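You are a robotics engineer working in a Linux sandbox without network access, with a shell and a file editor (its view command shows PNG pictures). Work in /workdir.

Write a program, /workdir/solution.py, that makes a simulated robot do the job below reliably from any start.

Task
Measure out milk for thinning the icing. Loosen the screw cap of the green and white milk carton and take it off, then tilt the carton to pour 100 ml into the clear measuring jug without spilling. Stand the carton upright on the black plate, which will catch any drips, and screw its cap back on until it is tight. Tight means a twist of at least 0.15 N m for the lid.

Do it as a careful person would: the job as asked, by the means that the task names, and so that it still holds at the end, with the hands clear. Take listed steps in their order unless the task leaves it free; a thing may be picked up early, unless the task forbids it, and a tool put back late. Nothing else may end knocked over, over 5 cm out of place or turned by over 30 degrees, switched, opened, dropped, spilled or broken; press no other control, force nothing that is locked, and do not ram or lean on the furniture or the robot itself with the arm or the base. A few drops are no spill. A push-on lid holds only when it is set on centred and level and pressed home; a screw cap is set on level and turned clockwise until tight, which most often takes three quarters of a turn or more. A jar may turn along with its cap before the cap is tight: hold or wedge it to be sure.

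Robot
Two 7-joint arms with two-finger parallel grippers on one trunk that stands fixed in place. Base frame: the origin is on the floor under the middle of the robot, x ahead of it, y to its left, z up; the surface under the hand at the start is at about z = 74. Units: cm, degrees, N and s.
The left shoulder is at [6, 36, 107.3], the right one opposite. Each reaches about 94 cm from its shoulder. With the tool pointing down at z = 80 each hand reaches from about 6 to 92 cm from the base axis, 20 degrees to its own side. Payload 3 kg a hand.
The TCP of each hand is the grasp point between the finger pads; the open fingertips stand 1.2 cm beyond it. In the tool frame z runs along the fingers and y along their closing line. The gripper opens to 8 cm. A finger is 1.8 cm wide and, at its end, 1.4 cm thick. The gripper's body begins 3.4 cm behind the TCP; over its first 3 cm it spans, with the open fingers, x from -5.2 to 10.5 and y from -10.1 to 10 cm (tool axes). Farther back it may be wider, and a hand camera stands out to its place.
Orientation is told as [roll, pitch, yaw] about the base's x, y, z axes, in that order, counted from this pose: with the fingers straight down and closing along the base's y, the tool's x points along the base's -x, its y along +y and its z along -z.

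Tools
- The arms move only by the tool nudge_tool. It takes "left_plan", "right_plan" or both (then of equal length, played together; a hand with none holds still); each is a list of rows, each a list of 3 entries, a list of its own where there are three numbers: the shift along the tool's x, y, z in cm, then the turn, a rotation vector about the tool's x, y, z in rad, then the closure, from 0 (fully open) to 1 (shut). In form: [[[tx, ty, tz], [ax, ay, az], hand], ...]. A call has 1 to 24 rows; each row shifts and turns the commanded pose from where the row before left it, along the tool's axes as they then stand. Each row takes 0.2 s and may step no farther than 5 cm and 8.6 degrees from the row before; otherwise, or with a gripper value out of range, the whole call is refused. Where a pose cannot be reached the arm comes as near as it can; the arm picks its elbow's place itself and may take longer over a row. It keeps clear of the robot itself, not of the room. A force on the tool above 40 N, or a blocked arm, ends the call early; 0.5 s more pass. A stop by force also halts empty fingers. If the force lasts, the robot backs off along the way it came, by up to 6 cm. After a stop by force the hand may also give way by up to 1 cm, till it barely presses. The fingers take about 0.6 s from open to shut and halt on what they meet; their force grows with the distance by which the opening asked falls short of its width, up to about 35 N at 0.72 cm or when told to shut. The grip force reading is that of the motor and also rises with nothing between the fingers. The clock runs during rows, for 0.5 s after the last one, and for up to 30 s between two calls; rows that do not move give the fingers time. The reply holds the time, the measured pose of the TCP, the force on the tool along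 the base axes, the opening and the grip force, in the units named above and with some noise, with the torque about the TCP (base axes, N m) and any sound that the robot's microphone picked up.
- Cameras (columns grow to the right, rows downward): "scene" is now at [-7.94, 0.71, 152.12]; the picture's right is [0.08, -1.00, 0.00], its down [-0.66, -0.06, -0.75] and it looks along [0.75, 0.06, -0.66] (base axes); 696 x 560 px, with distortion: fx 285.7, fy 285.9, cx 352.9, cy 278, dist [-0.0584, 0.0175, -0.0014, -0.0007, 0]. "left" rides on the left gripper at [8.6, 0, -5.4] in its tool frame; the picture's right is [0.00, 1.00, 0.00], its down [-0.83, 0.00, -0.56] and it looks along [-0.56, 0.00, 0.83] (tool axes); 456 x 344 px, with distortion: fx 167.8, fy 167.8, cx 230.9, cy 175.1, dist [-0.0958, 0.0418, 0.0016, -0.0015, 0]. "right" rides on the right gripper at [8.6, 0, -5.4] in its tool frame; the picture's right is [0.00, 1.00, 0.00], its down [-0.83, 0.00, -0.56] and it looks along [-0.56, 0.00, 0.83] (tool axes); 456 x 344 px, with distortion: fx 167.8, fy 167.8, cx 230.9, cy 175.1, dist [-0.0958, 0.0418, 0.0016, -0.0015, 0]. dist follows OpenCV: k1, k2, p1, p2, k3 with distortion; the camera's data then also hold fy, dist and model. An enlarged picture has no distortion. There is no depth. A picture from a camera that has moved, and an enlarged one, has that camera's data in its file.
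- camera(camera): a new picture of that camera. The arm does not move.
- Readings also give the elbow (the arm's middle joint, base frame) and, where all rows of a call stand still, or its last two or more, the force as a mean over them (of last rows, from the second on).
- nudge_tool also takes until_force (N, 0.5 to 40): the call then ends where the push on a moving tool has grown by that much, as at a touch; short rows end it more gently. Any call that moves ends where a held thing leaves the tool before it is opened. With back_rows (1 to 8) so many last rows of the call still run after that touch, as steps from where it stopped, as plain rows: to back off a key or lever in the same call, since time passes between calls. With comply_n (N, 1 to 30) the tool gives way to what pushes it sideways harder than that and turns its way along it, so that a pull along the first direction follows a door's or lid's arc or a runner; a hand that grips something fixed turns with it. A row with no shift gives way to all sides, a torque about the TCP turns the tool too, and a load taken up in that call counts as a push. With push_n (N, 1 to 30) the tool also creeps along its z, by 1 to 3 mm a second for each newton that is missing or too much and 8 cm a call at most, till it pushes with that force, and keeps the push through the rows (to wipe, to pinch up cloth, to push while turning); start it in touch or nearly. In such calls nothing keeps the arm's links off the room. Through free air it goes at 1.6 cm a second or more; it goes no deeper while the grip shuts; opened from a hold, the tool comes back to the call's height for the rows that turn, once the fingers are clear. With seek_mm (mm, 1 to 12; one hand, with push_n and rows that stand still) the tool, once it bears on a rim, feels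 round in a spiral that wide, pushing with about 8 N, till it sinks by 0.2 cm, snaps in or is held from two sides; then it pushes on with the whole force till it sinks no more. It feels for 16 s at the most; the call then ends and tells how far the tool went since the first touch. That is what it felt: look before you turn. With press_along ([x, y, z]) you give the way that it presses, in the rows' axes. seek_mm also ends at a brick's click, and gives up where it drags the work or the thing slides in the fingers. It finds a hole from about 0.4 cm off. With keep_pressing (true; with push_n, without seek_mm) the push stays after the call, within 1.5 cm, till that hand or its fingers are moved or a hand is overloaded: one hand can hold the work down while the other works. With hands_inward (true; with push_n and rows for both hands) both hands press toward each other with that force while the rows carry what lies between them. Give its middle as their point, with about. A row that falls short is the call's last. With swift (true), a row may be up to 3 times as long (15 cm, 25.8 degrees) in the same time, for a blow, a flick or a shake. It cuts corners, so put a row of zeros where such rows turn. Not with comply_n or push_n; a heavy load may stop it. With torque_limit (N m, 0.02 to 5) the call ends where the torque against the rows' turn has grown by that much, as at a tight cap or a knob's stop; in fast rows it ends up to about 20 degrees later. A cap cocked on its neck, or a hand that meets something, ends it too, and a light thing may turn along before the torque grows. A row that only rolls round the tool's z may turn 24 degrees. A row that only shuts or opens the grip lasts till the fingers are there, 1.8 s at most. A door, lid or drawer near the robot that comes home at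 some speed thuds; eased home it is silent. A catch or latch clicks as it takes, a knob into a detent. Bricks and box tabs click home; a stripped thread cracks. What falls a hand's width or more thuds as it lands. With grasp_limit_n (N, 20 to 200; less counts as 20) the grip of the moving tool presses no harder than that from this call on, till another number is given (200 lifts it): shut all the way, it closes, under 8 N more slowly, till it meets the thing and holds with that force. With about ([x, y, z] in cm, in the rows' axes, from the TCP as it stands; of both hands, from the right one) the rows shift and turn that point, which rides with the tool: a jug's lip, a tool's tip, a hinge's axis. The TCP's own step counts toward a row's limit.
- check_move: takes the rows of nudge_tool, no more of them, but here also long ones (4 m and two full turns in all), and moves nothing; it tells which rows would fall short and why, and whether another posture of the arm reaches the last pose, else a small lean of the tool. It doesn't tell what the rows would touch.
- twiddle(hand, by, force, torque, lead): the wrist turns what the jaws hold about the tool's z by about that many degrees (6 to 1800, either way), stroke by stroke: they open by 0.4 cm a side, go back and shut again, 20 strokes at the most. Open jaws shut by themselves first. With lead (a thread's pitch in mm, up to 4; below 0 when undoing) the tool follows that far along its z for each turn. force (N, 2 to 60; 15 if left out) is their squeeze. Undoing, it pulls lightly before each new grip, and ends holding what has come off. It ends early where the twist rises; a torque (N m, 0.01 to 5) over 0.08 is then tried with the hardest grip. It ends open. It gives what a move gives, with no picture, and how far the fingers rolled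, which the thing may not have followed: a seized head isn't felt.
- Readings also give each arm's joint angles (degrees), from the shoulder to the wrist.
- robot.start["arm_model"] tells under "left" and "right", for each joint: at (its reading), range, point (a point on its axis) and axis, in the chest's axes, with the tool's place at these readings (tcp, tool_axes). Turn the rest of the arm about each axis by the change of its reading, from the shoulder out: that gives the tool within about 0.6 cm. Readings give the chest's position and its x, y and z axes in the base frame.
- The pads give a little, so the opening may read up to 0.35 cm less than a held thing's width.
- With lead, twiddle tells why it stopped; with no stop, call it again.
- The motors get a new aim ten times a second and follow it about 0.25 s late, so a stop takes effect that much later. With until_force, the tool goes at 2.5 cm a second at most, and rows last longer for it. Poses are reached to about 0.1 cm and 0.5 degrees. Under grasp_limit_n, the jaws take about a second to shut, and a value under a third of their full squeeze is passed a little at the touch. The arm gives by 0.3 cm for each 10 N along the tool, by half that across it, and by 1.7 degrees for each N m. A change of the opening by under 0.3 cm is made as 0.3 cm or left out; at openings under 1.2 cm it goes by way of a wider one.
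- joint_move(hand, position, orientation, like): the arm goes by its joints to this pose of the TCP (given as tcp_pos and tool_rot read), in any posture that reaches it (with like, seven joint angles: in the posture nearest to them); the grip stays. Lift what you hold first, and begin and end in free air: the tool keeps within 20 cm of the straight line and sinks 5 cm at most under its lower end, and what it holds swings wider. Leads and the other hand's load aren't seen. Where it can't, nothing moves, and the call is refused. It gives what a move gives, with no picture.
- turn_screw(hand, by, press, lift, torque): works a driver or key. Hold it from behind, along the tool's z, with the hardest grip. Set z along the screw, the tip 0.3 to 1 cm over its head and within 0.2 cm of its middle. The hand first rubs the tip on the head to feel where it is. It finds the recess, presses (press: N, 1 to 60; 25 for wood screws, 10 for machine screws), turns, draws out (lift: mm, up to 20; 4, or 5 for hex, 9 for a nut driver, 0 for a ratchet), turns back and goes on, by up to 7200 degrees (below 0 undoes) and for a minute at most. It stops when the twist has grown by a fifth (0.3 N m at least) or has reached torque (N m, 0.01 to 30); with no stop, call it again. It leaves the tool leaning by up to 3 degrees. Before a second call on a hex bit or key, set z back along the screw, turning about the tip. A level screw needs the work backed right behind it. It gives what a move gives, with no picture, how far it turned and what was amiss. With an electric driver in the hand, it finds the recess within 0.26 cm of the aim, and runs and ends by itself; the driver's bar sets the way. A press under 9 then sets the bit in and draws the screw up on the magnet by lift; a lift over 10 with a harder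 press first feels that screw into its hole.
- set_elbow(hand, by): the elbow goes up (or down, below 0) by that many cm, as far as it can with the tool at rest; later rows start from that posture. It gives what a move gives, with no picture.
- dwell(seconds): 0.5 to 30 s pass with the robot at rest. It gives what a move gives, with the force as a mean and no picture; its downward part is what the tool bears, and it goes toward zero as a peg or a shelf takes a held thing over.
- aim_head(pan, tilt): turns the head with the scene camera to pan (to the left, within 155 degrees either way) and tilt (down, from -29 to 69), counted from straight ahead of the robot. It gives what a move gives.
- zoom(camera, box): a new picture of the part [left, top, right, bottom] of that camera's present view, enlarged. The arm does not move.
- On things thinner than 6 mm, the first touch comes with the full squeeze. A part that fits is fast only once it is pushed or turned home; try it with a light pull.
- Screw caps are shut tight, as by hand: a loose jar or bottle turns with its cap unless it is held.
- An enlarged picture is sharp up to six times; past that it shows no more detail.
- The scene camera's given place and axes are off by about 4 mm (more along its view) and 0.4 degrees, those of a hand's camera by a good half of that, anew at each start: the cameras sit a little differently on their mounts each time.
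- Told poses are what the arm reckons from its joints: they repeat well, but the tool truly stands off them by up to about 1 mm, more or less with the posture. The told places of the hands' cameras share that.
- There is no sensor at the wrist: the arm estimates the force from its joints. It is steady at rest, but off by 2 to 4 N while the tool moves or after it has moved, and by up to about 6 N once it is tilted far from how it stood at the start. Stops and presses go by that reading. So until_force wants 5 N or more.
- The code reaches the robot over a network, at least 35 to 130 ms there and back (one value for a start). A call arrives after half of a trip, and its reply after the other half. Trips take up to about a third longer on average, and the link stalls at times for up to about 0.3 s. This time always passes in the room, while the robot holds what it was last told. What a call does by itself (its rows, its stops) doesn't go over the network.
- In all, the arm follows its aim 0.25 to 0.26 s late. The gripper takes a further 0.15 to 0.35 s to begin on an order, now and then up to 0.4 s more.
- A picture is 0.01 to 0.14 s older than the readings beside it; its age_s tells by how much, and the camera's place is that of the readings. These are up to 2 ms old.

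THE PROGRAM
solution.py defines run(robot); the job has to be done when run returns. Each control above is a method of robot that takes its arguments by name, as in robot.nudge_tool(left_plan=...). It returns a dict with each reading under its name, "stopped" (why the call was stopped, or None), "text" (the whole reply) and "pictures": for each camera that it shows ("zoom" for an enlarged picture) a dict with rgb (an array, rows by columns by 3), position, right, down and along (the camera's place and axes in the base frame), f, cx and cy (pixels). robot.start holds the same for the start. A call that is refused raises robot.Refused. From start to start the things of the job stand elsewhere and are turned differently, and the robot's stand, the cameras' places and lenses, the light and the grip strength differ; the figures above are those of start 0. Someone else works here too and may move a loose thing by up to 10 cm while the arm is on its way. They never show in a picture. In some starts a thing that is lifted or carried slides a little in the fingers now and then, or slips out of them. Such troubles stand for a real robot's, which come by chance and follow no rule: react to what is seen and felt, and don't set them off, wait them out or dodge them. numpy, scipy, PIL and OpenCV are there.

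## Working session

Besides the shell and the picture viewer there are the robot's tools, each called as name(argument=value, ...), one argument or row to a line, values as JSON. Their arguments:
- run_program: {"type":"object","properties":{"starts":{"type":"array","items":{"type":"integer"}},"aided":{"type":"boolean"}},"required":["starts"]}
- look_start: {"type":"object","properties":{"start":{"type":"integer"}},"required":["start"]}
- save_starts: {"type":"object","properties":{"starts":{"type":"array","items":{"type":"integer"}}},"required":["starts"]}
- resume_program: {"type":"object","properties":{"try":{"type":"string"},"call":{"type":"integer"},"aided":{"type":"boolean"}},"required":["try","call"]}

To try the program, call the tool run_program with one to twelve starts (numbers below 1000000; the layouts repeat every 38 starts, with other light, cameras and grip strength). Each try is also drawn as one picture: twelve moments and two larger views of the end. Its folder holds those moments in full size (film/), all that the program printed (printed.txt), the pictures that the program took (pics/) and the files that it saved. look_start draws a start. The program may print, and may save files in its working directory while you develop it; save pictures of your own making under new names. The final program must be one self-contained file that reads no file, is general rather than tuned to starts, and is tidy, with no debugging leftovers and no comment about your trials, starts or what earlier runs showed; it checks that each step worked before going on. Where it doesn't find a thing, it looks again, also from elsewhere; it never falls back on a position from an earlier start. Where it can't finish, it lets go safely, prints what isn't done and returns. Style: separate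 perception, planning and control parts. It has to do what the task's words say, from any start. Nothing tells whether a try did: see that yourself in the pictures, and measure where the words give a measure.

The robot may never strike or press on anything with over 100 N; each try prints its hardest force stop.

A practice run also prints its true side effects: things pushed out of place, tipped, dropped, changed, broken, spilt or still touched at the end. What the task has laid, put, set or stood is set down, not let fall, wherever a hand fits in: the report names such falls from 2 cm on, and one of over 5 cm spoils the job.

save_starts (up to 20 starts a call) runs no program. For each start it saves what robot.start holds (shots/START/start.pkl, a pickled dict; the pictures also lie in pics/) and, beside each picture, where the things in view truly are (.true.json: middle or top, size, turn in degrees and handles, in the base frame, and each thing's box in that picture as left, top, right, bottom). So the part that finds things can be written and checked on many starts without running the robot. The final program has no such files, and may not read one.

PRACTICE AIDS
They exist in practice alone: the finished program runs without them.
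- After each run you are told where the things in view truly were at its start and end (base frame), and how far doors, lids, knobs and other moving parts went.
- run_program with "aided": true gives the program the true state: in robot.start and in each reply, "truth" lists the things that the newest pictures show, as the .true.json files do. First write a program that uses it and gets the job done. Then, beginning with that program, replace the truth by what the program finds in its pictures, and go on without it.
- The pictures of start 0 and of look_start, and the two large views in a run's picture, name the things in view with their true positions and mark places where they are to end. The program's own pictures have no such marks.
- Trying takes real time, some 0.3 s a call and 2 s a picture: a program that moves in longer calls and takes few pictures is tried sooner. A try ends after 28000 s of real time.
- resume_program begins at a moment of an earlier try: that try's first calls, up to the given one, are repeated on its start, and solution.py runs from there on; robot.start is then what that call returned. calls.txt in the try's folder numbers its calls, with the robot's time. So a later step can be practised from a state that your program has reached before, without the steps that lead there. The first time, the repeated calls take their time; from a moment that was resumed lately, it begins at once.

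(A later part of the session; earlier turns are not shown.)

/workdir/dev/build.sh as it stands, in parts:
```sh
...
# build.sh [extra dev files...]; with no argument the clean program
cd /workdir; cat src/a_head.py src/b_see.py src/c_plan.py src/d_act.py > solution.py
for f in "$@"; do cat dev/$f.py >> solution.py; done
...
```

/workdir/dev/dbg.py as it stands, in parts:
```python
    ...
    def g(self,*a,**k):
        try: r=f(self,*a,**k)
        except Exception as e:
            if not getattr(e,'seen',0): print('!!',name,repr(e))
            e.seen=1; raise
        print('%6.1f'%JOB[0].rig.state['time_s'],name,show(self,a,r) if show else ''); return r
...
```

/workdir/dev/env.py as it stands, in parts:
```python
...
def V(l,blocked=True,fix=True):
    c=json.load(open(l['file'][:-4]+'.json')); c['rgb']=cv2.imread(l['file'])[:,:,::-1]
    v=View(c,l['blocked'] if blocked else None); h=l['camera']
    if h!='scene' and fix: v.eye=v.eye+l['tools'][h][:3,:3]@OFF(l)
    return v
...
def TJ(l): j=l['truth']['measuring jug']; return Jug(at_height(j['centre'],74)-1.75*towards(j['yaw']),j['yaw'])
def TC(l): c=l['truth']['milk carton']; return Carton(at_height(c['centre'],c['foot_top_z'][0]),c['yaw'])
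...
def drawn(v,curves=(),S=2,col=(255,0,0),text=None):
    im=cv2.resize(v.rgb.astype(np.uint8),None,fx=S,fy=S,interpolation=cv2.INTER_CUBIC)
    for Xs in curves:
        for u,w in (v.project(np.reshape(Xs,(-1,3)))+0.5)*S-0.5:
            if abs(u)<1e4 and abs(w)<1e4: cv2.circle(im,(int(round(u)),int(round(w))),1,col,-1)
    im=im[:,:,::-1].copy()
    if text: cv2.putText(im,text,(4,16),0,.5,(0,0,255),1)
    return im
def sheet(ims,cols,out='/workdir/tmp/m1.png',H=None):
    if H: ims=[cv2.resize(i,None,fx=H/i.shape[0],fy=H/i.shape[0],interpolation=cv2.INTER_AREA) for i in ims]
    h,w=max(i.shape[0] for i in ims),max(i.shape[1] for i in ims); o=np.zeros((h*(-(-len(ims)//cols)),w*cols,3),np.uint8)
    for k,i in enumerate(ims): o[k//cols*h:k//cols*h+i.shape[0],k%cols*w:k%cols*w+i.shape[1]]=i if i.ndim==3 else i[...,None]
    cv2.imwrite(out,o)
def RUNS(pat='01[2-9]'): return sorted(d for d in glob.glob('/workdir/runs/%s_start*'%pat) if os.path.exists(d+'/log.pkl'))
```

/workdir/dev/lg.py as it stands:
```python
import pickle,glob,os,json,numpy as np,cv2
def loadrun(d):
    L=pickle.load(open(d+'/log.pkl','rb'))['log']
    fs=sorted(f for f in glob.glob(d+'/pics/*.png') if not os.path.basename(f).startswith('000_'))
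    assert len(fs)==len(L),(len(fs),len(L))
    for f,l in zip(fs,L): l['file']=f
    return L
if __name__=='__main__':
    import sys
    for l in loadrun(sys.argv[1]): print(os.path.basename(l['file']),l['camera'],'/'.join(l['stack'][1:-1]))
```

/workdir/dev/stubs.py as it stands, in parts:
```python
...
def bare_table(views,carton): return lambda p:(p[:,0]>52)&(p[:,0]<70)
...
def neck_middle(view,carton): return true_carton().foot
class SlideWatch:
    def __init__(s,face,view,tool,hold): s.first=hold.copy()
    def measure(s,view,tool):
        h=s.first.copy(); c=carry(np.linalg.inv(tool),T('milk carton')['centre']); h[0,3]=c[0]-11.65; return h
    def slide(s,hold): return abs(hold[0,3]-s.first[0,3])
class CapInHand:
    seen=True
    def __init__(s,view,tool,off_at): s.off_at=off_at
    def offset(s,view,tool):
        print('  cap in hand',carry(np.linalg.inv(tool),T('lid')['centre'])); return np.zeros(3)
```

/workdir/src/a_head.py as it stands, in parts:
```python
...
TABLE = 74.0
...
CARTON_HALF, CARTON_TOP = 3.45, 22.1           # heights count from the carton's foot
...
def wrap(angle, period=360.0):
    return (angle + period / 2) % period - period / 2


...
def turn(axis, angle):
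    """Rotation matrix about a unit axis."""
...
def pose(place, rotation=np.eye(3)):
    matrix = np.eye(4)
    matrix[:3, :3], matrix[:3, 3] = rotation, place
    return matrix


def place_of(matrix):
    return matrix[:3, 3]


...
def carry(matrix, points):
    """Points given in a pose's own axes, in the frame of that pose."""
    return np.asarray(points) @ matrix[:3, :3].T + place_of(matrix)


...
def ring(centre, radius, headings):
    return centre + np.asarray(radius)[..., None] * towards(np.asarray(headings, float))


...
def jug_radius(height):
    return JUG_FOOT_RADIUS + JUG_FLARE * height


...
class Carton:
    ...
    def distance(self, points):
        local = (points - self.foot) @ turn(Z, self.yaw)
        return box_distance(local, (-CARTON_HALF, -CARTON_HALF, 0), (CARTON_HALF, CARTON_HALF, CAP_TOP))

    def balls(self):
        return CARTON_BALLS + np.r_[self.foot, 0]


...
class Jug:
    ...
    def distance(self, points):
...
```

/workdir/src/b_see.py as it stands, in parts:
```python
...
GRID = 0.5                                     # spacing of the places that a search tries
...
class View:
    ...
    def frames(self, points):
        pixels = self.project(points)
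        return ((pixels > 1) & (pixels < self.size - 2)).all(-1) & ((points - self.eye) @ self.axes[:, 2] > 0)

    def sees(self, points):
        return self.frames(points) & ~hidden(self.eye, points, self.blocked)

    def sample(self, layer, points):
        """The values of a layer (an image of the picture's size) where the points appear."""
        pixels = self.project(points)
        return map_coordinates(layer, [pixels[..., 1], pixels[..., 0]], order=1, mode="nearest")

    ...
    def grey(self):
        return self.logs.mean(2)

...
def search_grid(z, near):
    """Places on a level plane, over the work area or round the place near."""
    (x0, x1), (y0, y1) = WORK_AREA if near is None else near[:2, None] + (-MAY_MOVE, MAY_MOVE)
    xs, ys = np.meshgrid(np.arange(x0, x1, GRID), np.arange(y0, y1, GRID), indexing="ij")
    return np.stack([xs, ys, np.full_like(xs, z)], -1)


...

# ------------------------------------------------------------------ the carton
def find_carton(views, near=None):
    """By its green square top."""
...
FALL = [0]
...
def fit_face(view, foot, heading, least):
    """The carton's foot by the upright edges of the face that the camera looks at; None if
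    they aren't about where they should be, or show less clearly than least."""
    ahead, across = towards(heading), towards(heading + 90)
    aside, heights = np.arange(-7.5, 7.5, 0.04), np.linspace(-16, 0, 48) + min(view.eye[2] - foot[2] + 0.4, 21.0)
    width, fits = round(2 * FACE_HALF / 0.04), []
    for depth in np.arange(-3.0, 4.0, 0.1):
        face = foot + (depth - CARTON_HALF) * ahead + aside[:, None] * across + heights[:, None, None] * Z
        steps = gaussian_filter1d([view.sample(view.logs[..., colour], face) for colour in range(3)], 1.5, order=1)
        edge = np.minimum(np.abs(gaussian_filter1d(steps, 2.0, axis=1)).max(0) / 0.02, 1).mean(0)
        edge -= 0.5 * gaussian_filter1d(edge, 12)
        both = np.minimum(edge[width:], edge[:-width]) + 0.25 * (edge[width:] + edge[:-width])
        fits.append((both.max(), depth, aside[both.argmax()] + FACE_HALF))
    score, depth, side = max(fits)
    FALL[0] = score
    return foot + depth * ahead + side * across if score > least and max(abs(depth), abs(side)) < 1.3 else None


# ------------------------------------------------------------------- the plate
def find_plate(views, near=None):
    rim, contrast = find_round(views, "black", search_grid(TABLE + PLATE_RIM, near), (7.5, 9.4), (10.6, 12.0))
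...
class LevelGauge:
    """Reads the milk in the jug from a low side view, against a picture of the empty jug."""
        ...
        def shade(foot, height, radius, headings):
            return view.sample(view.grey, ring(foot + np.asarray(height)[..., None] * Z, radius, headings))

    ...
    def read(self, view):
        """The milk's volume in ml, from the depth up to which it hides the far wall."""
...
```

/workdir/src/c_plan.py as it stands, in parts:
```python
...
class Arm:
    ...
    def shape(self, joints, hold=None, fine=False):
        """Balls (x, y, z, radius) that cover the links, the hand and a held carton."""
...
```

View /workdir/tmp/m1.png

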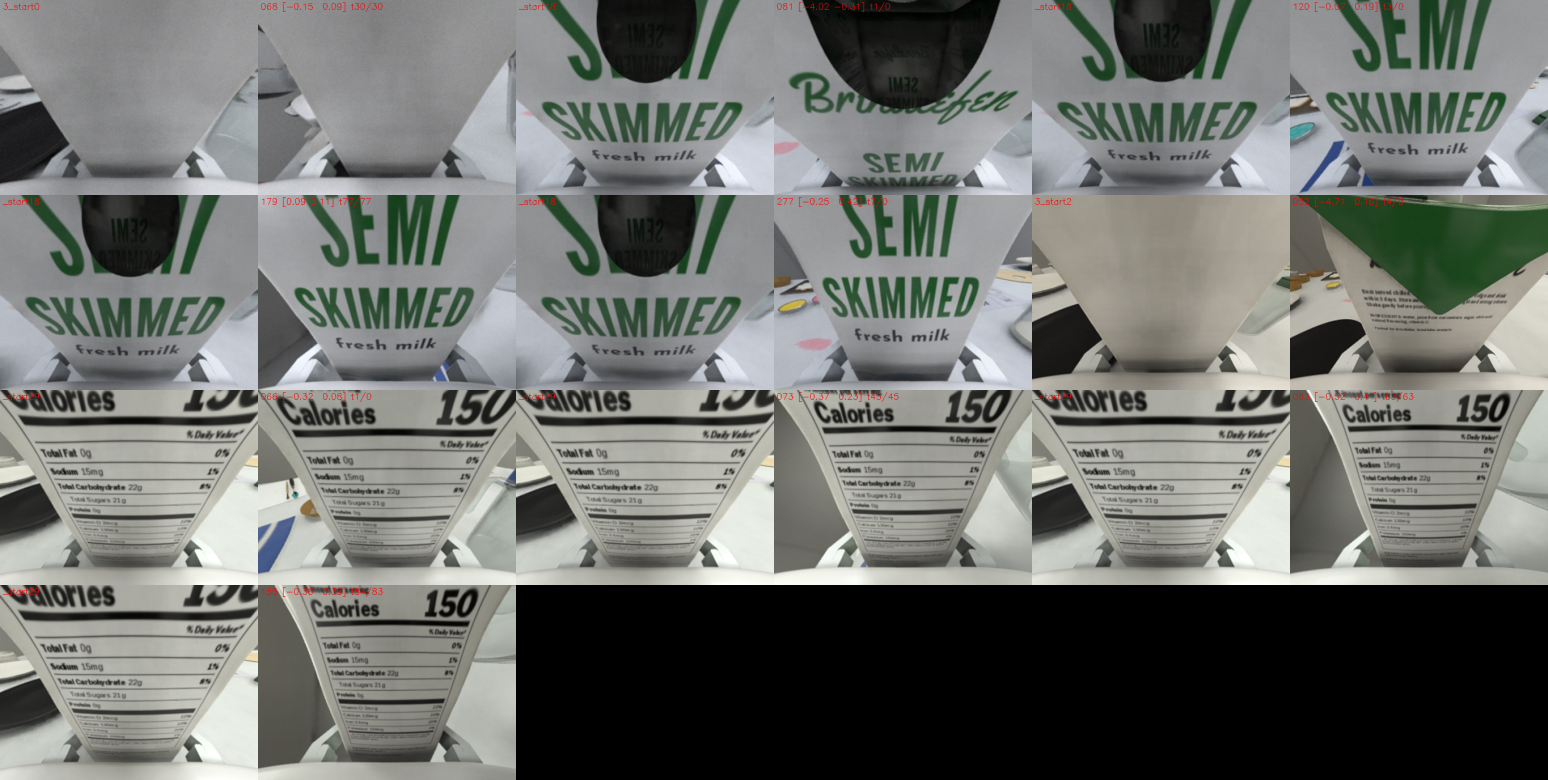

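```bash
cd /workdir; python3 - <<'EOF'
s=open('src/b_see.py').read()
s=s.replace("for depth in np.arange(-3.0, 4.0, 0.1):","for depth in np.arange(-3.5, 4.0, 0.1):").replace("if score > least and max(abs(depth), abs(side)) < 1.3 else None","if score > least and abs(depth) < 2 and abs(side) < 1.3 else None")
s=s.replace('''# ------------------------------------------------------------------- the plate
''','''class SlideWatch:
    """Tells how far the held carton has slid down, by the print on the face before the camera."""
    STEP = 0.05
    HEIGHTS, SIDES = np.arange(1.5, 10.0, STEP), np.arange(-2.6, 2.6, STEP)    # in the tool's axes

    def __init__(self, view, tool, hold):
        self.depth = place_of(hold)[2] - CARTON_HALF
        self.first = self.prints(view, tool, [0.0])[0]

    def prints(self, view, tool, leans):
        """The ink on the face and where it can be seen, were the carton leaning by each angle."""
        paper = cv2.morphologyEx(view.grey, cv2.MORPH_CLOSE, np.ones((35, 35)))
        ink = np.maximum(np.clip((paper - view.grey - 0.08) / 0.4, 0, 1), view.green * (view.grey < paper.max() - 0.5))
        murk = (paper < np.percentile(paper, 70) - 0.9) & (view.green < 0.9)
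        lit = 1 - cv2.dilate(cv2.morphologyEx(murk.astype(np.float32), cv2.MORPH_OPEN, np.ones((21, 21))), np.ones((25, 25)))
        face = np.stack(np.broadcast_arrays(self.HEIGHTS[:, None], self.SIDES, self.depth), -1)
        found = []
        for lean in leans:
            points = carry(tool, face @ turn(Y, lean))
            found.append((cv2.GaussianBlur(view.sample(ink, points), (0, 0), 0.15 / self.STEP),
                          view.frames(points) * view.sample(lit, points)))
        return found

    def slide(self, view, tool):
        """In cm; None if it is too far to tell."""
        fits = []
        for (ink, seen), rows in itertools.product(self.prints(view, tool, np.arange(-4, 11)), range(-10, 42, 2)):
            then, known = (part[max(rows, 0):len(part) + min(rows, 0)] for part in self.first)
            now, shown = (part[max(-rows, 0):len(part) - max(rows, 0)] for part in (ink, seen))
            both = known * shown
            change = (both * np.abs(now - then)).sum() / ((both * (now + then + 0.02)).sum() + 1e-6)
            fits.append((change + 0.002 * abs(rows), rows * self.STEP))
        change, slide = min(fits)
        FALL[0] = change
        return slide if change < 0.5 else None


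# ------------------------------------------------------------------- the plate
''')
open('src/b_see.py','w').write(s)
EOF
cat > dev/t8.py <<'EOF'
from env import *
def truehold(l):
    c=l['truth']['milk carton']; T=l['tools']['right']; p=carry(np.linalg.inv(T),c['centre'])
    return p,c['tilt']
for d in RUNS(sys.argv[1] if len(sys.argv)>1 else '01[2-9]'):
    L=loadrun(d); ref=None; out=[]; k=0
    for l in L:
        if l['camera']!='right' or l['opening']['right']>7.5: continue
        p,t=truehold(l); k+=1
        if l['stack'][-3]=='grasp_carton': ref=p; w=SlideWatch(V(l),l['tools']['right'],pose([0,0,p[2]])); out.append('REF'); k=0; continue
        if k>4 and k%4: continue
        t0=time.time(); s=w.slide(V(l),l['tools']['right']); t0=time.time()-t0
        out.append('%.1f:%s(%.2f)'%(ref[0]-p[0],'None' if s is None else '%.1f'%s,FALL[0]))
    print(d[-8:],' '.join(out))
print(t0)
EOF
python3 dev/t8.py
```

```text
2_start5 REF -0.0:0.0(0.04) -0.1:0.0(0.04) -0.1:0.0(0.03) -0.1:0.0(0.02) -0.1:-0.1(0.05) 0.0:0.0(0.04) 0.0:-0.1(0.07) -0.0:-0.1(0.07) -0.1:0.1(0.05)
3_start0 REF -0.1:0.9(0.04) -0.1:0.9(0.04) -0.1:0.9(0.04) 0.2:0.9(0.04) 0.2:0.9(0.04) 0.2:0.9(0.04) 0.2:0.9(0.04) 0.2:0.9(0.04) 0.2:0.9(0.04) 0.1:0.9(0.04) 0.2:0.9(0.04)
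3_start1 REF -0.0:0.1(0.06) -0.0:0.0(0.05) -0.0:0.0(0.05) -0.0:0.0(0.05) REF -0.1:0.0(0.03) -0.1:0.1(0.05) -0.0:0.0(0.05) -0.1:0.0(0.04) -0.0:0.0(0.04) -0.1:0.0(0.05) -0.0:0.1(0.05) -0.1:0.0(0.03) -0.1:0.0(0.05) -0.0:0.0(0.05) -0.1:-0.1(0.05) 0.0:0.0(0.04)
_start10 REF -0.0:0.0(0.05) -0.0:0.0(0.08) -0.0:0.0(0.09) -0.1:0.0(0.09) REF -0.0:0.1(0.06) -0.0:-0.1(0.09) -0.1:0.0(0.05) -0.0:0.0(0.05) -0.0:0.0(0.07) 0.0:0.1(0.08) -0.0:-0.1(0.07) 0.0:-0.1(0.07)
_start15 REF
_start18 REF -0.0:0.1(0.06) -0.1:0.0(0.09) -0.0:0.0(0.06) REF 4.0:2.0(0.47) 4.0:2.0(0.47) 4.0:2.0(0.48) REF 0.0:0.0(0.05) 0.1:0.0(0.04) 0.1:0.1(0.05) -0.0:0.0(0.05) -0.0:0.0(0.05) -0.0:0.0(0.05) -0.0:0.0(0.06) -0.1:0.0(0.05) 0.3:0.2(0.05)
3_start2 REF 4.7:None(0.70)
_start20 REF -0.1:0.0(0.07) -0.1:-0.1(0.07) -0.1:0.0(0.07) -0.1:0.0(0.08) -0.1:0.0(0.11) -0.0:-0.1(0.11) -0.1:-0.1(0.11) -0.1:-0.1(0.12) -0.0:-0.1(0.14) -0.0:0.0(0.07)
_start29 REF 0.0:-0.1(0.07) -0.0:0.0(0.04) 0.3:0.3(0.08) 0.3:0.4(0.09) 0.5:0.4(0.09) 0.4:0.5(0.08) 0.5:0.4(0.09) 0.4:0.4(0.11) 0.4:0.4(0.11) 0.5:0.4(0.07)
3_start3 REF REF -0.0:0.0(0.04) -0.0:0.0(0.06) -0.1:0.0(0.06) REF -0.0:0.0(0.05) -0.1:0.0(0.05) -0.0:0.0(0.05) -0.1:0.0(0.06) -0.1:0.0(0.07) -0.0:0.0(0.07) -0.0:0.0(0.07) -0.1:0.0(0.06) -0.1:0.1(0.06)
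_start33 REF -0.1:0.0(0.03) -0.1:0.0(0.04) -0.1:0.0(0.06) -0.0:0.0(0.05) -0.0:0.0(0.07) 0.0:0.0(0.09) -0.1:-0.1(0.06) -0.0:-0.1(0.07) -0.1:0.0(0.07)
3_start7 REF -0.1:0.0(0.04) -0.1:-0.1(0.05) -0.1:0.0(0.05) 0.0:0.1(0.07) -0.1:0.1(0.06) -0.1:0.0(0.08) -0.1:0.1(0.06) -0.0:-0.1(0.05)
3_start9 REF -0.1:0.1(0.05) -0.1:0.0(0.04) -0.1:0.0(0.04) -0.0:0.0(0.05) 0.0:0.0(0.07) -0.1:0.0(0.07) -0.0:0.0(0.09) -0.1:0.0(0.10)
0.11488461494445801
```

```bash
cd /workdir; sed -i 's/(now + then + 0.02)/(now + then + 0.06)/; s/return slide if change < 0.5 else None/return slide if change < 0.3 else None/; s/np.arange(1.5, 10.0, STEP)/np.arange(2.0, 10.0, STEP)/' src/b_see.py; python3 dev/t8.py | cut -c1-200; cat > dev/t9.py <<'EOF'
from env import *
L=loadrun('/workdir/runs/013_start0'); K=[l for l in L if l['camera']=='right' and l['opening']['right']<7.5]
w=SlideWatch(V(K[0]),K[0]['tools']['right'],pose([0,0,.45])); ims=[]
for l in K[:3]:
    i,s=w.prints(V(l),l['tools']['right'],[0])[0]; ims+=[drawn(V(l),S=1),(i[::-1]*255).astype(np.uint8),(s[::-1]*255).astype(np.uint8)]
sheet(ims,9,H=150)
EOF
python3 dev/t9.py
```

```text
2_start5 REF -0.0:0.0(0.03) -0.1:0.0(0.03) -0.1:0.0(0.02) -0.1:0.0(0.01) -0.1:-0.1(0.04) 0.0:0.0(0.04) 0.0:-0.1(0.06) -0.0:-0.1(0.06) -0.1:0.1(0.05)
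3_start0 REF -0.1:0.2(0.01) -0.1:0.2(0.01) -0.1:0.2(0.02) 0.2:0.1(0.01) 0.2:0.3(0.02) 0.2:0.3(0.02) 0.2:0.0(0.01) 0.2:0.1(0.02) 0.2:0.3(0.02) 0.1:0.3(0.02) 0.2:0.2(0.02)
3_start1 REF -0.0:0.0(0.05) -0.0:0.0(0.04) -0.0:0.0(0.03) -0.0:0.0(0.04) REF -0.1:0.0(0.02) -0.1:0.1(0.04) -0.0:0.0(0.04) -0.1:0.0(0.02) -0.0:0.0(0.03) -0.1:0.0(0.04) -0.0:0.1(0.05) -0.1:0.0(0.02) -0.
_start10 REF -0.0:0.0(0.05) -0.0:0.0(0.09) -0.0:0.0(0.10) -0.1:0.0(0.09) REF -0.0:0.1(0.06) -0.0:-0.1(0.07) -0.1:0.0(0.04) -0.0:0.0(0.04) -0.0:0.0(0.06) 0.0:0.1(0.07) -0.0:-0.1(0.06) 0.0:-0.1(0.06)
_start15 REF
_start18 REF -0.0:0.1(0.04) -0.1:0.0(0.06) -0.0:0.0(0.04) REF 4.0:None(0.44) 4.0:None(0.44) 4.0:None(0.46) REF 0.0:0.0(0.03) 0.1:0.0(0.04) 0.1:0.1(0.04) -0.0:0.0(0.04) -0.0:0.1(0.04) -0.0:0.0(0.03) -0
3_start2 REF 4.7:None(0.80)
_start20 REF -0.1:0.0(0.04) -0.1:-0.1(0.06) -0.1:0.0(0.06) -0.1:0.0(0.04) -0.1:0.0(0.05) -0.0:0.0(0.07) -0.1:-0.1(0.07) -0.1:0.0(0.08) -0.0:0.0(0.08) -0.0:-0.1(0.05)
_start29 REF 0.0:-0.1(0.06) -0.0:0.0(0.03) 0.3:0.3(0.05) 0.3:0.2(0.07) 0.5:0.4(0.08) 0.4:0.5(0.08) 0.5:0.4(0.08) 0.4:0.4(0.09) 0.4:0.3(0.09) 0.5:0.4(0.06)
3_start3 REF REF -0.0:0.0(0.04) -0.0:0.0(0.06) -0.1:0.0(0.06) REF -0.0:0.0(0.05) -0.1:0.0(0.05) -0.0:0.0(0.04) -0.1:0.0(0.05) -0.1:0.0(0.05) -0.0:0.0(0.05) -0.0:0.0(0.05) -0.1:0.0(0.04) -0.1:-0.1(0.05
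_start33 REF -0.1:0.0(0.03) -0.1:0.0(0.04) -0.1:0.0(0.05) -0.0:0.0(0.04) -0.0:0.0(0.07) 0.0:0.0(0.08) -0.1:-0.1(0.05) -0.0:-0.1(0.06) -0.1:0.0(0.06)
3_start7 REF -0.1:0.0(0.03) -0.1:-0.1(0.05) -0.1:0.0(0.04) 0.0:0.1(0.06) -0.1:0.1(0.05) -0.1:0.0(0.06) -0.1:0.1(0.05) -0.0:-0.1(0.04)
3_start9 REF -0.1:0.1(0.05) -0.1:0.0(0.03) -0.1:0.0(0.03) -0.0:0.0(0.04) 0.0:0.0(0.06) -0.1:0.0(0.06) -0.0:0.0(0.06) -0.1:0.0(0.07)
0.0988471508026123
```

```bash
cd /workdir; python3 - <<'EOF'
s=open('src/b_see.py').read()
s=s.replace('''# ------------------------------------------------------------------ the carton
def find_carton''','''def bare_table(views, carton):
    """A function that tells how much bare table lies round given places. Bare is what some
    view shows even, bright and colourless, and what is joined to the table under the carton."""
    grid = search_grid(TABLE, None)
    bare = carton.distance(grid + Z) < 1.0
    for view in views:
        slope = np.hypot(*np.gradient(cv2.GaussianBlur(view.grey, (0, 0), 0.8)))
        tint = np.abs(view.logs - view.grey[..., None]).max(2)
        plain = (slope < 0.025) & (tint < 0.05) & (view.grey > view.table_grey - 0.55)
        bare |= view.sees(grid) & (view.sample(plain.astype(float), grid) > 0.99)
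    corner = grid[0, 0, :2]

    def cells(places):
        return tuple(np.clip(np.round((places[..., :2] - corner) / GRID).astype(int), 0, np.array(bare.shape) - 1).T)

    parts = cv2.connectedComponents(cv2.morphologyEx(bare.astype(np.uint8), cv2.MORPH_OPEN, np.ones((4, 4))))[1]
    room = GRID * cv2.distanceTransform(np.pad(parts == parts[cells(carton.foot)], 1).astype(np.uint8), cv2.DIST_L2, 5)
    return lambda places: room[1:-1, 1:-1][cells(places)]


# ------------------------------------------------------------------ the carton
def find_carton''')
open('src/b_see.py','w').write(s)
EOF
cat > dev/t9.py <<'EOF'
from env import *
ims=[]
for d in RUNS(sys.argv[1] if len(sys.argv)>1 else '01[2-9]')[:12]:
    L=loadrun(d); S=[l for l in L if 'survey' in l['stack']]
    vs=[V(l) for l in S[1:4]]; C=TC(S[3])
    for v in vs: v.blocked=np.vstack([v.blocked,C.balls()])
    room=bare_table(vs,C); g=search_grid(TABLE,None); r=room(g.reshape(-1,3)).reshape(g.shape[:2])
    im=np.stack([vs[0].sample(vs[0].rgb[...,c],g) for c in (2,1,0)],-1); im[r>0]*=(0.6,1,0.6); im[r>5.5]*=(0.5,1,.5)
    im=cv2.resize(im[::-1,::-1].astype(np.uint8),None,fx=2.4,fy=2.4); cv2.putText(im,d[-8:],(4,16),0,.5,(0,0,255),1); ims.append(im)
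sheet(ims,3)
EOF
python3 dev/t9.py
```

```text
(no output)
```

View /workdir/tmp/m1.png

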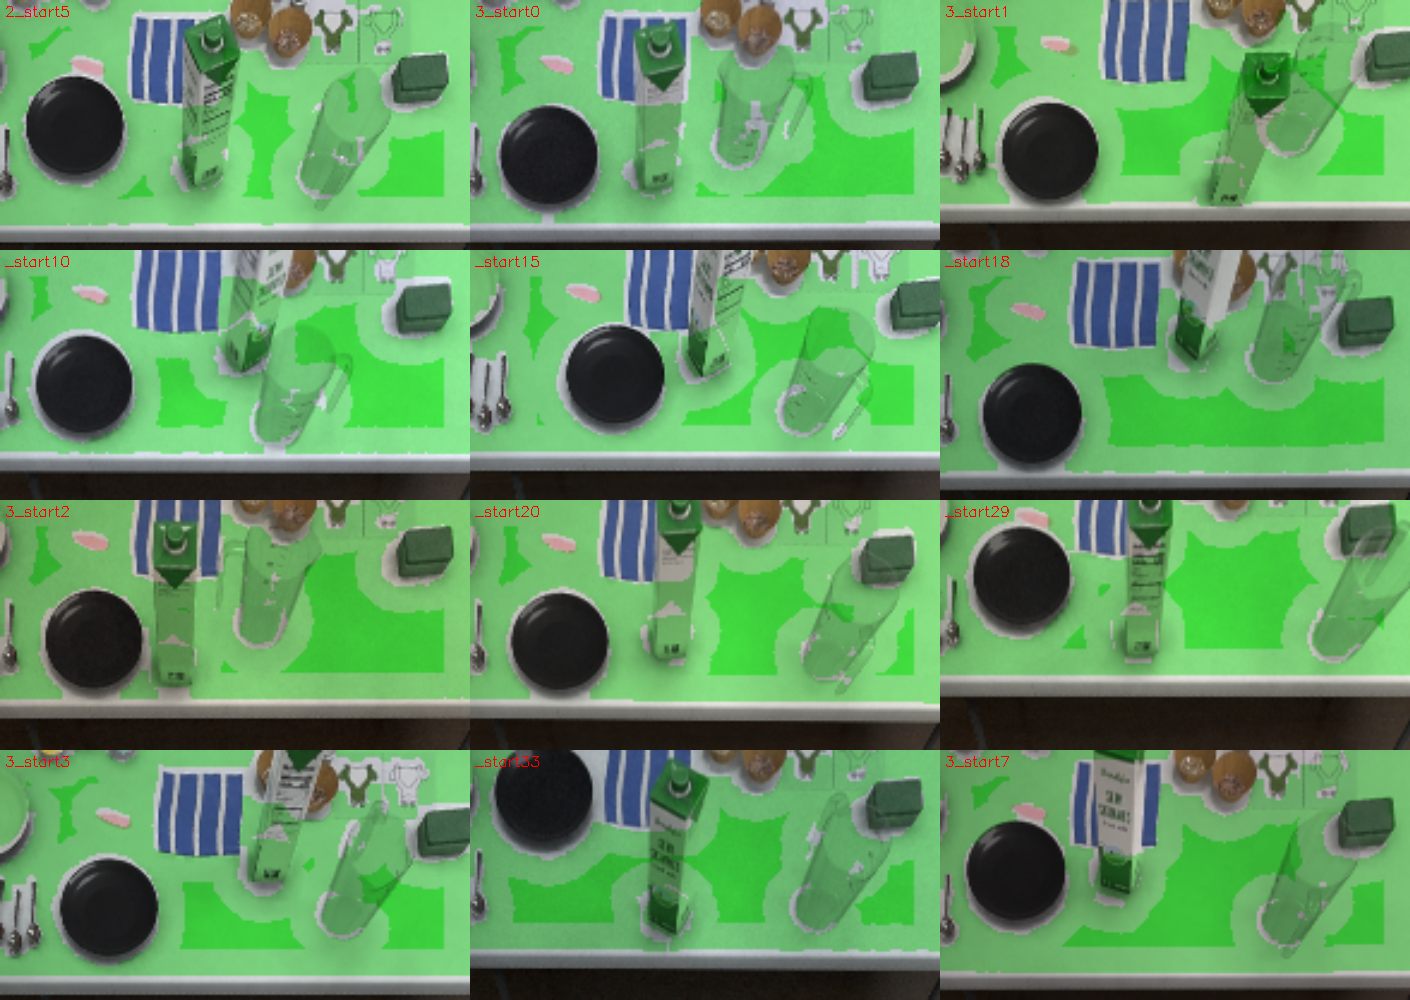

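```bash
cd /workdir; python3 - <<'EOF'
s=open('src/b_see.py').read()
old=s[s.index("def bare_table("):s.index("# ------------------------------------------------------------------ the carton")]
new='''def bare_table(views, carton):
    """A function that tells how much bare table lies round given places. Bare is what some
    view shows even, bright and colourless, and what lies in the carton's shade."""
    grid = search_grid(TABLE, None)
    bare, odd = np.zeros((2, *grid.shape[:2]), bool)
    for view in views:
        slope = np.hypot(*np.gradient(cv2.GaussianBlur(view.grey, (0, 0), 0.8)))
        tint = np.abs(view.logs - view.grey[..., None]).max(2)
        plain = (slope < 0.025) & (tint < 0.05) & (view.grey > view.table_grey - 0.55)
        bare |= view.sees(grid) & (view.sample(plain.astype(float), grid) > 0.99)
        odd |= view.sees(grid) & (view.sample(((tint > 0.15) | (view.black > 0.9)).astype(float), grid) > 0.5)
    front = np.flatnonzero(bare.mean(1) > 0.3).min(initial=len(bare))
    bare |= (carton.distance(grid + Z) < 7.0) & ~odd
    bare[:front] = False
    room = GRID * cv2.distanceTransform(np.pad(bare, 1).astype(np.uint8), cv2.DIST_L2, 5)
    return lambda places: map_coordinates(room, (places[:, :2] - grid[0, 0, :2]).T / GRID + 1, order=1)


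'''
open('src/b_see.py','w').write(s.replace(old,new))
EOF
python3 dev/t9.py; cp tmp/m1.png tmp/m2.png
cat > dev/t10.py <<'EOF'
from env import *
ims=[]
for d in RUNS():
    L=loadrun(d)
    for l in [l for l in L if 'cap_view' in l['stack']]:
        c=l['truth']['lid']; p=carry(np.linalg.inv(l['tools']['left']),c['centre'])
        ims.append(drawn(V(l),S=1,text='%s %s t%d'%(d[-7:],p,c['tilt'])))
sheet(ims[:12],4,H=260)
EOF
python3 dev/t10.py
```

```text
(no output)
```

View /workdir/tmp/m2.png

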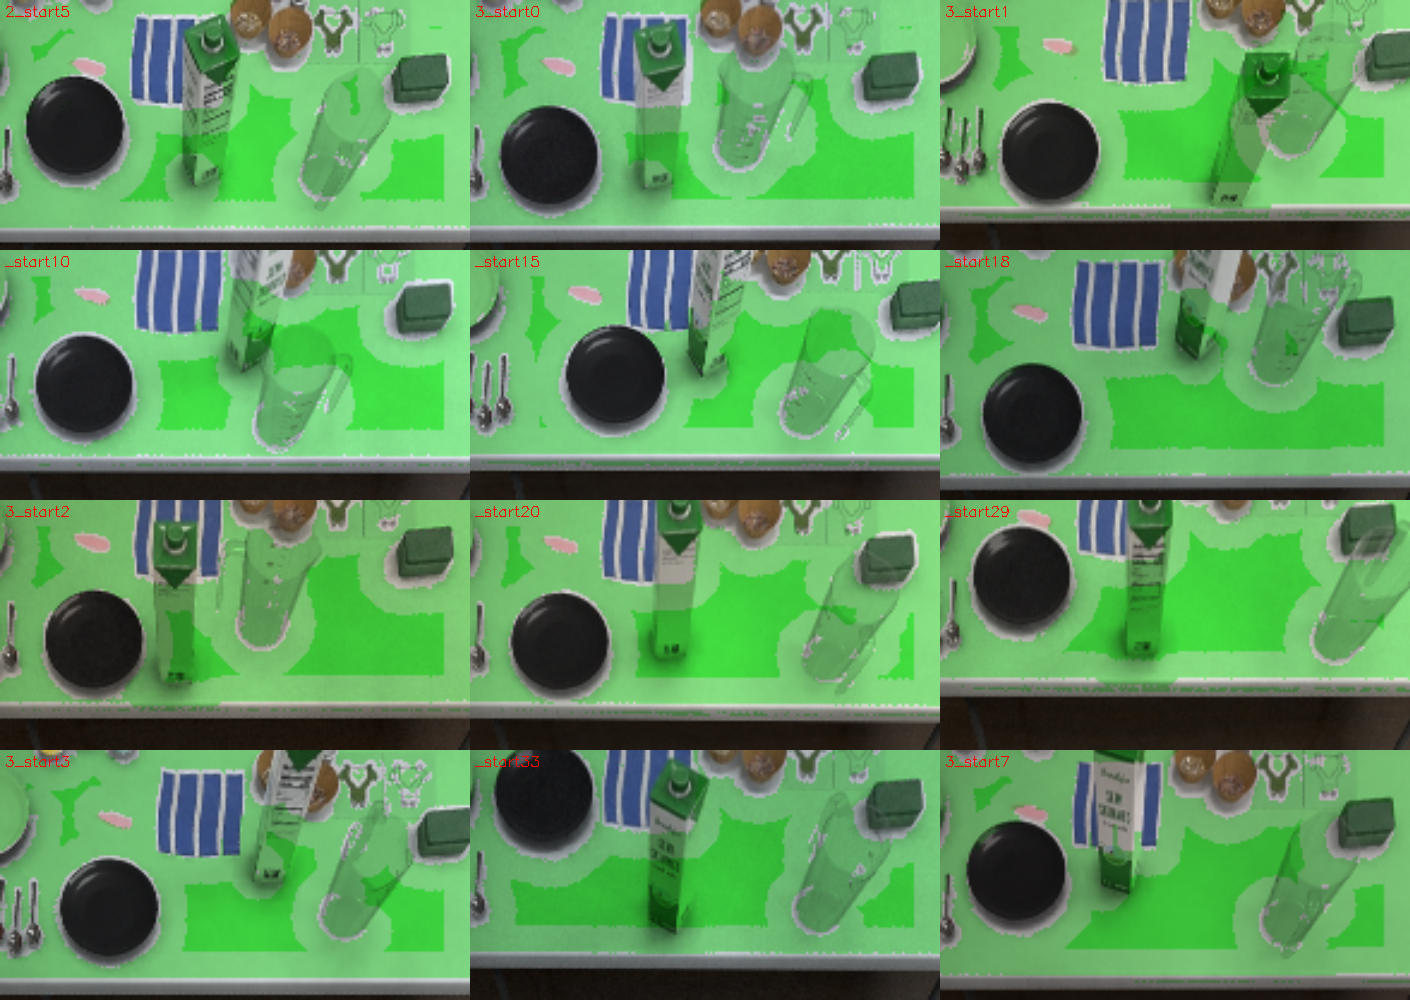

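View /workdir/tmp/m1.png

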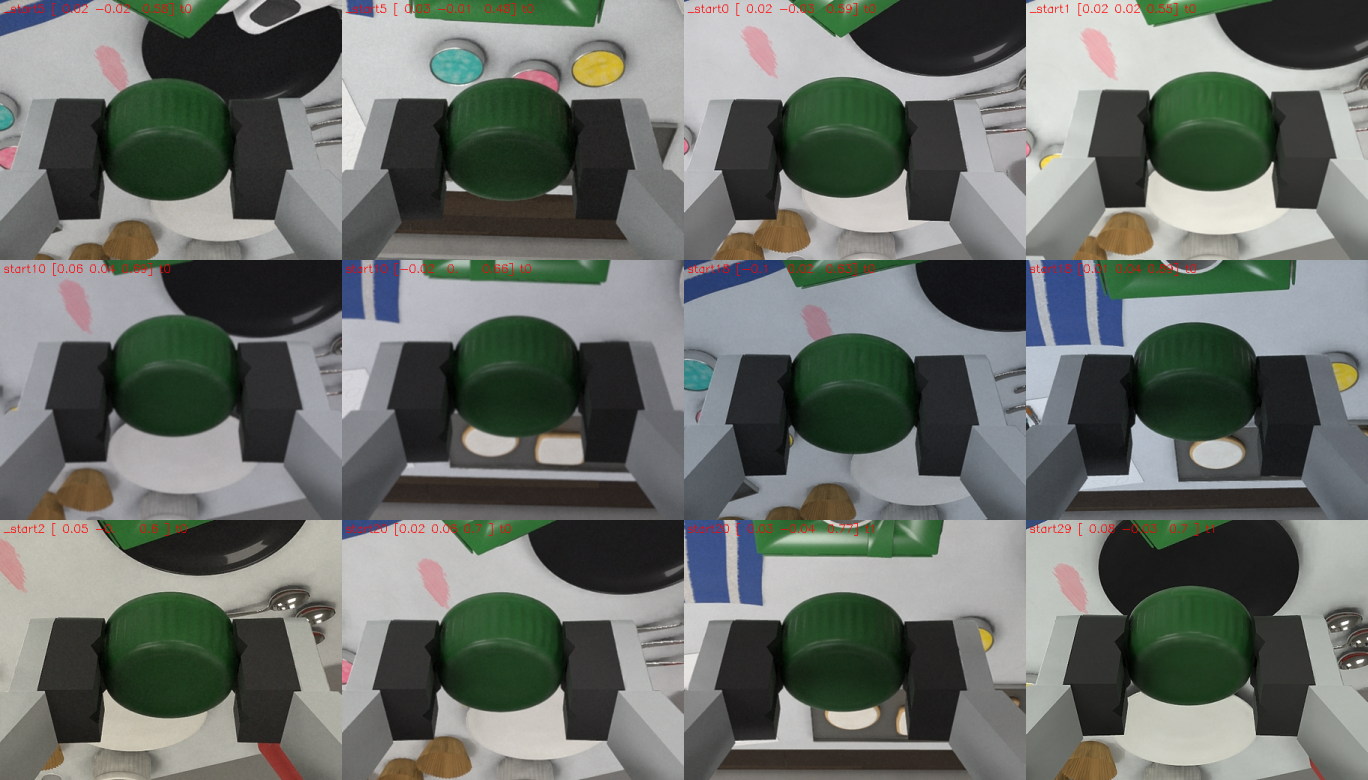

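```bash
cd /workdir; sed -i 's/bare.mean(1) > 0.3)/bare.mean(1) > 0.55)/' src/b_see.py; cat > dev/g6.py <<'EOF'
from env import *
import re
for d in RUNS(sys.argv[1] if len(sys.argv)>1 else '01[2-9]'):
    L=loadrun(d); K=[l for l in L if 'level_view' in l['stack']]
    if not K: continue
    F=[float(x) for x in re.findall(r'read .* Fz (\S+)',open(d+'/printed.txt').read())]
    J=TJ(K[0]); J.foot=J.foot+[.3,-.3,0]
    g=LevelGauge(V(K[0]),J); R=[g.read(V(l)) for l in K[1:]]
    print(d[-8:],'base',(g.foot-TJ(K[0]).foot),'%.2f'%g.contrast,len(F),len(R))
    i0=next((i for i,r in enumerate(R) if r>0),0)
    print('   ',' '.join('%.0f'%r for r in R[:i0]),'|',' '.join('%.0f@%.1f(%.0f)'%(r,l['tilt'],100*(f-F[max(i0-3,0)])) for r,l,f in list(zip(R,K[1:],F))[max(i0-3,0):][:34]))
EOF
python3 dev/g6.py; grep -h "twiddle" runs/013_start*/printed.txt | sed 's/.*o \([0-9.]*\) /\1 /' | cut -c1-330
```

```text
2_start5 base [-0.32 -0.12  0.21] 0.57 47 47
    0 0 0 0 0 0 0 0 0 0 0 0 0 0 0 0 0 0 0 0 0 0 0 | 0@81.5(0) 0@81.5(3) 0@82.5(145) 4@82.5(146) 0@83.5(214) 14@83.5(217) 13@83.5(218) 36@84.5(240) 42@84.5(249) 44@84.5(257) 58@84.5(261) 57@84.5(265) 60@84.5(269) 61@84.5(272) 66@84.5(276) 70@85.1(158) 70@85.1(160) 85@85.7(87) 79@85.7(87) 80@85.7(92) 89@85.7(97) 89@85.7(99) 92@85.7(100) 92@85.7(98) 98@77.7(306) 103@85.9(329) 101@77.9(356)
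3_start0 base [ 0.07 -0.2   0.12] 0.66 71 71
    0 0 0 0 0 0 0 0 0 0 0 0 0 0 0 0 | 0@77.2(0) 0@78.5(-80) 0@78.5(-81) 4@79.5(-88) 6@79.5(-87) 6@79.5(-87) 20@79.5(-83) 26@80.5(-58) 25@80.5(-56) 23@80.5(-55) 30@81.5(-55) 58@81.5(-48) 48@81.5(-41) 52@81.5(-36) 54@81.5(-37) 54@81.5(-43) 54@81.5(-40) 76@82.3(-36) 75@82.3(-32) 86@82.3(-29) 82@82.3(-26) 80@82.3(-20) 85@82.3(-16) 86@82.5(7) 89@82.5(11) 91@82.5(15) 94@82.5(17) 100@74.5(4) 104@82.7(88) 104@82.7(93) 116@83.7(99) 124@83.7(106) 142@84.7(178) 148@84.7(182)
3_start1 base [-0.06 -0.2   0.1 ] 0.62 72 72
    0 0 0 0 0 0 0 0 0 0 0 0 0 0 0 0 0 0 0 0 0 0 0 0 0 0 0 0 | 0@83.5(0) 0@84.5(1) 0@84.5(2) 7@85.5(212) 6@85.5(219) 20@86.6(48) 26@86.6(54) 36@86.6(60) 38@86.6(65) 41@86.6(70) 44@86.6(73) 44@86.6(74) 44@86.6(74) 60@87.6(250) 67@87.6(259) 63@87.6(267) 75@87.6(272) 77@87.6(273) 79@87.6(278) 85@87.6(282) 82@87.6(283) 88@87.9(131) 89@87.9(134) 89@87.9(136) 91@87.9(138) 95@88.2(294) 100@88.2(294) 106@88.4(154) 107@88.4(154) 118@89.4(235) 122@89.4(242) 145@90.4(225) 153@90.4(235) 172@91.4(143)
_start10 base [ 0.05 -0.3   0.33] 0.52 40 40
    0 0 0 0 0 0 0 0 0 0 0 0 0 0 0 0 0 0 0 0 0 0 | 0@80.5(0) 0@81.5(3) 0@81.5(6) 26@82.5(-57) 33@82.5(-48) 42@82.5(-42) 48@82.5(-35) 51@82.5(-31) 54@82.5(-26) 54@82.5(-26) 64@83.3(-10) 69@83.3(-2) 75@83.3(3) 75@83.3(9) 83@83.3(10) 86@83.3(13) 88@83.3(16) 92@83.6(95) 94@83.6(98) 94@83.6(97) 98@75.6(102)
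_start18 base [ 0.19 -0.32  0.34] 0.54 42 42
    0 0 0 0 0 0 0 0 0 0 0 0 0 0 0 0 0 0 0 0 0 0 0 0 | 0@81.5(0) 0@82.5(6) 0@82.5(6) 6@83.5(-25) 1@83.5(-25) 0@84.5(-3) 0@84.5(-6) 32@85.5(37) 47@85.5(49) 45@85.5(50) 49@85.5(50) 63@86.6(114) 64@86.6(119) 77@86.6(124) 76@86.6(132) 80@86.6(133) 83@86.9(97) 94@86.9(101) 100@86.9(104) 101@86.9(108) 107@78.9(53)
_start20 base [-0.33 -0.21  0.23] 0.60 49 49
    0 0 0 0 0 0 0 0 0 0 0 0 0 0 0 0 0 0 0 0 0 0 0 0 0 0 | 0@82.5(0) 0@83.5(-35) 0@83.5(-33) 7@84.5(-66) 10@84.5(-61) 26@85.5(-98) 32@85.5(-91) 32@85.5(-84) 42@85.5(-83) 45@85.5(-81) 41@85.5(-82) 64@86.6(-37) 64@86.6(-34) 72@86.6(-30) 66@86.6(-26) 73@86.6(-22) 77@87.1(-54) 83@87.1(-50) 89@87.1(-45) 92@87.1(-41) 95@87.4(30) 95@87.4(30) 97@87.4(33) 97@87.4(34) 103@87.6(145) 112@79.6(124)
_start29 base [ 0.44 -0.32  0.11] 0.64 48 48
    0 0 0 0 0 0 0 0 0 0 0 0 0 0 0 0 0 0 0 0 0 0 0 0 0 0 0 | 0@83.5(0) 0@83.5(3) 0@84.5(39) 7@84.5(39) 19@85.5(-144) 32@85.5(-136) 30@85.5(-130) 30@85.5(-125) 44@85.5(-124) 44@85.5(-123) 44@85.5(-123) 57@86.6(-64) 60@86.6(-60) 60@86.6(-56) 61@86.6(-55) 73@87.3(-80) 75@87.3(-74) 85@87.3(-72) 83@87.3(-72) 86@87.3(-71) 88@87.3(-68) 91@87.3(-67) 94@87.5(31) 101@79.5(-52)
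3_start3 base [ 0.32 -0.3   0.07] 0.58 44 44
    0 0 0 0 0 0 0 0 0 0 0 0 0 0 0 0 0 0 0 0 0 0 0 0 0 0 | 0@82.5(0) 0@83.5(72) 0@83.5(71) 7@84.5(61) 6@84.5(64) 3@84.5(67) 28@85.5(128) 41@85.5(135) 41@85.5(141) 47@85.5(145) 42@85.5(150) 61@86.6(199) 64@86.6(208) 67@86.6(214) 76@86.6(217) 77@86.6(221) 86@87.0(223) 85@87.0(226) 89@87.0(227) 94@87.2(216) 103@79.2(196)
_start33 base [ 0.03 -0.3   0.03] 0.66 36 36
    0 0 0 0 0 0 0 0 0 0 0 0 0 0 0 0 0 0 0 0 | 0@79.5(0) 0@80.5(-23) 0@80.5(-23) 3@81.5(11) 0@81.5(15) 12@82.5(-16) 29@82.5(-11) 30@82.5(-5) 32@82.5(-3) 44@83.5(-5) 52@83.5(2) 52@83.5(5) 54@83.5(6) 73@84.4(118) 88@84.4(124) 85@84.4(132) 85@84.4(135) 94@84.4(141) 103@76.4(334)
3_start7 base [-0.51 -0.19  0.38] 0.67 33 33
    0 0 0 0 0 0 0 0 0 0 0 0 0 0 0 | 0@77.2(0) 0@77.2(-1) 0@78.5(-77) 7@78.5(-77) 22@79.5(-43) 28@79.5(-38) 32@79.5(-34) 33@79.5(-31) 32@79.5(-32) 45@80.5(106) 54@80.5(112) 61@80.5(118) 63@80.5(122) 64@80.5(126) 66@80.5(127) 76@81.1(104) 76@81.1(108) 79@81.1(109) 89@81.5(54) 92@81.5(61) 100@73.5(265)
3_start9 base [ 0.26 -0.3  -0.01] 0.60 36 36
    0 0 0 0 0 0 0 0 0 0 0 0 0 0 0 0 0 | 0@78.5(0) 0@78.5(1) 0@79.5(-28) 3@79.5(-25) 13@80.5(-28) 17@80.5(-23) 29@80.5(-19) 29@80.5(-14) 36@80.5(-8) 36@80.5(-6) 38@80.5(-3) 51@81.5(-33) 51@81.5(-28) 52@81.5(-22) 86@82.4(79) 76@82.4(87) 76@82.4(92) 91@82.7(102) 86@82.7(106) 91@82.7(108) 109@82.9(55) 107@74.9(118)
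2.64 ['fingers rolled: -371.0', 'strokes: 4', 'stopped: it has come off its thread and is still held']
2.62 ['fingers rolled: -371.0', 'strokes: 4', 'stopped: it has come off its thread and is still held']
2.65 ['fingers rolled: -371.0', 'strokes: 4', 'stopped: it has come off its thread and is still held']
4.16 ['fingers rolled: 260.0', 'strokes: 4', 'stopped: the twist at the wrist rose to the torque asked for']
2.6 ['fingers rolled: -371.0', 'strokes: 4', 'stopped: it has come off its thread and is still held']
4.14 ['fingers rolled: 428.0', 'strokes: 6', 'stopped: the twist at the wrist rose to the torque asked for']
2.61 ['fingers rolled: -371.0', 'strokes: 4', 'stopped: it has come off its thread and is still held']
2.62 ['fingers rolled: -371.0', 'strokes: 4', 'stopped: it has come off its thread and is still held']
4.14 ['fingers rolled: 254.0', 'strokes: 5', 'stopped: the twist at the wrist rose to the torque asked for']
2.61 ['fingers rolled: -371.0', 'strokes: 4', 'stopped: it has come off its thread and is still held']
4.13 ['fingers rolled: 373.0', 'strokes: 4', 'stopped: the twist at the wrist rose to the torque asked for']
2.64 ['fingers rolled: -371.0', 'strokes: 4', 'stopped: it has come off its thread and is still held']
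4.14 ['fingers rolled: 262.0', 'strokes: 4', 'stopped: the twist at the wrist rose to the torque asked for']
2.64 ['fingers rolled: -371.0', 'strokes: 4', 'stopped: it has come off its thread and is still held']
2.64 ['fingers rolled: -371.0', 'strokes: 4', 'stopped: it has come off its thread and is still held']
4.16 ['fingers rolled: 285.0', 'strokes: 4', 'stopped: the twist at the wrist rose to the torque asked for']
2.64 ['fingers rolled: -371.0', 'strokes: 4', 'stopped: it has come off its thread and is still held']
```

```bash
cd /workdir; cat > dev/g7.py <<'EOF'
from env import *
ims=[]
for d in RUNS(sys.argv[1] if len(sys.argv)>1 else '01[2-9]'):
    L=loadrun(d); K=[l for l in L if 'level_view' in l['stack']]
    if not K: continue
    J=TJ(K[0]); v=V(K[0]); g=LevelGauge(v,J)
    rel=wrap(J.handle-90-g.facing)
    hs=np.arange(5.5,-0.5,-0.02); az=J.handle-90+np.arange(-40,40,0.3)
    P=ring(g.foot+hs[:,None,None]*Z,jug_radius(hs)[:,None],az[None,:])
    row=[]
    for w in (v,V(K[-1])):
        im=np.stack([w.sample(w.rgb[...,c],P) for c in (2,1,0)],-1); im=np.clip((im-im.mean())*2+150,0,255).astype(np.uint8).copy()
        for h in (0,1.97,3.58,5.1): y=int((5.5-h)/.02); cv2.line(im,(0,y),(25,y),(255,0,0),1)
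        row.append(im)
    wm=v.sample(v.warmth,P); wm=wm-gaussian_filter1d(wm,10,axis=0); prof=np.sort(gaussian_filter1d(wm,1.5,axis=0),1)[:,-60:].mean(1)
    pk=[hs[np.where(np.abs(hs-h)<.45,prof,-1).argmax()] for h in (1.97,3.58)]
    print(d[-8:],'rel %4.0f'%rel,'base',g.foot-J.foot,'marks %.2f %.2f'%tuple(pk),'true frame %.2f %.2f'%tuple(np.array(pk)+g.foot[2]-74),'%.3f'%prof.max())
    im=row[0]; cv2.putText(im,'%s %.0f'%(d[-7:],rel),(30,14),0,.5,(0,0,255),1); ims.append(im)
sheet(ims,6)
EOF
python3 dev/g7.py
```

```text
2_start5 rel    3 base [-0.26  0.08  0.26] marks 1.96 3.58 true frame 2.22 3.84 0.050
3_start0 rel  111 base [ 0.14 -0.06  0.17] marks 2.12 3.54 true frame 2.29 3.71 0.041
3_start1 rel  -70 base [ 0.   -0.    0.16] marks 2.14 3.40 true frame 2.30 3.56 0.031
_start10 rel   96 base [ 0.05 -0.    0.4 ] marks 1.72 3.66 true frame 2.12 4.06 0.017
_start18 rel   89 base [0.14 0.02 0.42] marks 1.92 3.52 true frame 2.34 3.94 0.018
_start20 rel   16 base [-0.3   0.04  0.29] marks 1.96 3.56 true frame 2.25 3.85 0.053
_start29 rel  160 base [ 0.47 -0.07  0.17] marks 1.98 3.58 true frame 2.15 3.75 0.051
3_start3 rel  160 base [0.22 0.06 0.16] marks 1.96 3.58 true frame 2.12 3.74 0.017
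_start33 rel -164 base [ 0.04 -0.    0.11] marks 1.94 3.56 true frame 2.05 3.67 0.022
3_start7 rel   -0 base [-0.48  0.07  0.44] marks 1.96 3.54 true frame 2.40 3.98 0.106
3_start9 rel -172 base [0.26 0.   0.05] marks 1.94 3.52 true frame 1.99 3.57 0.040
```

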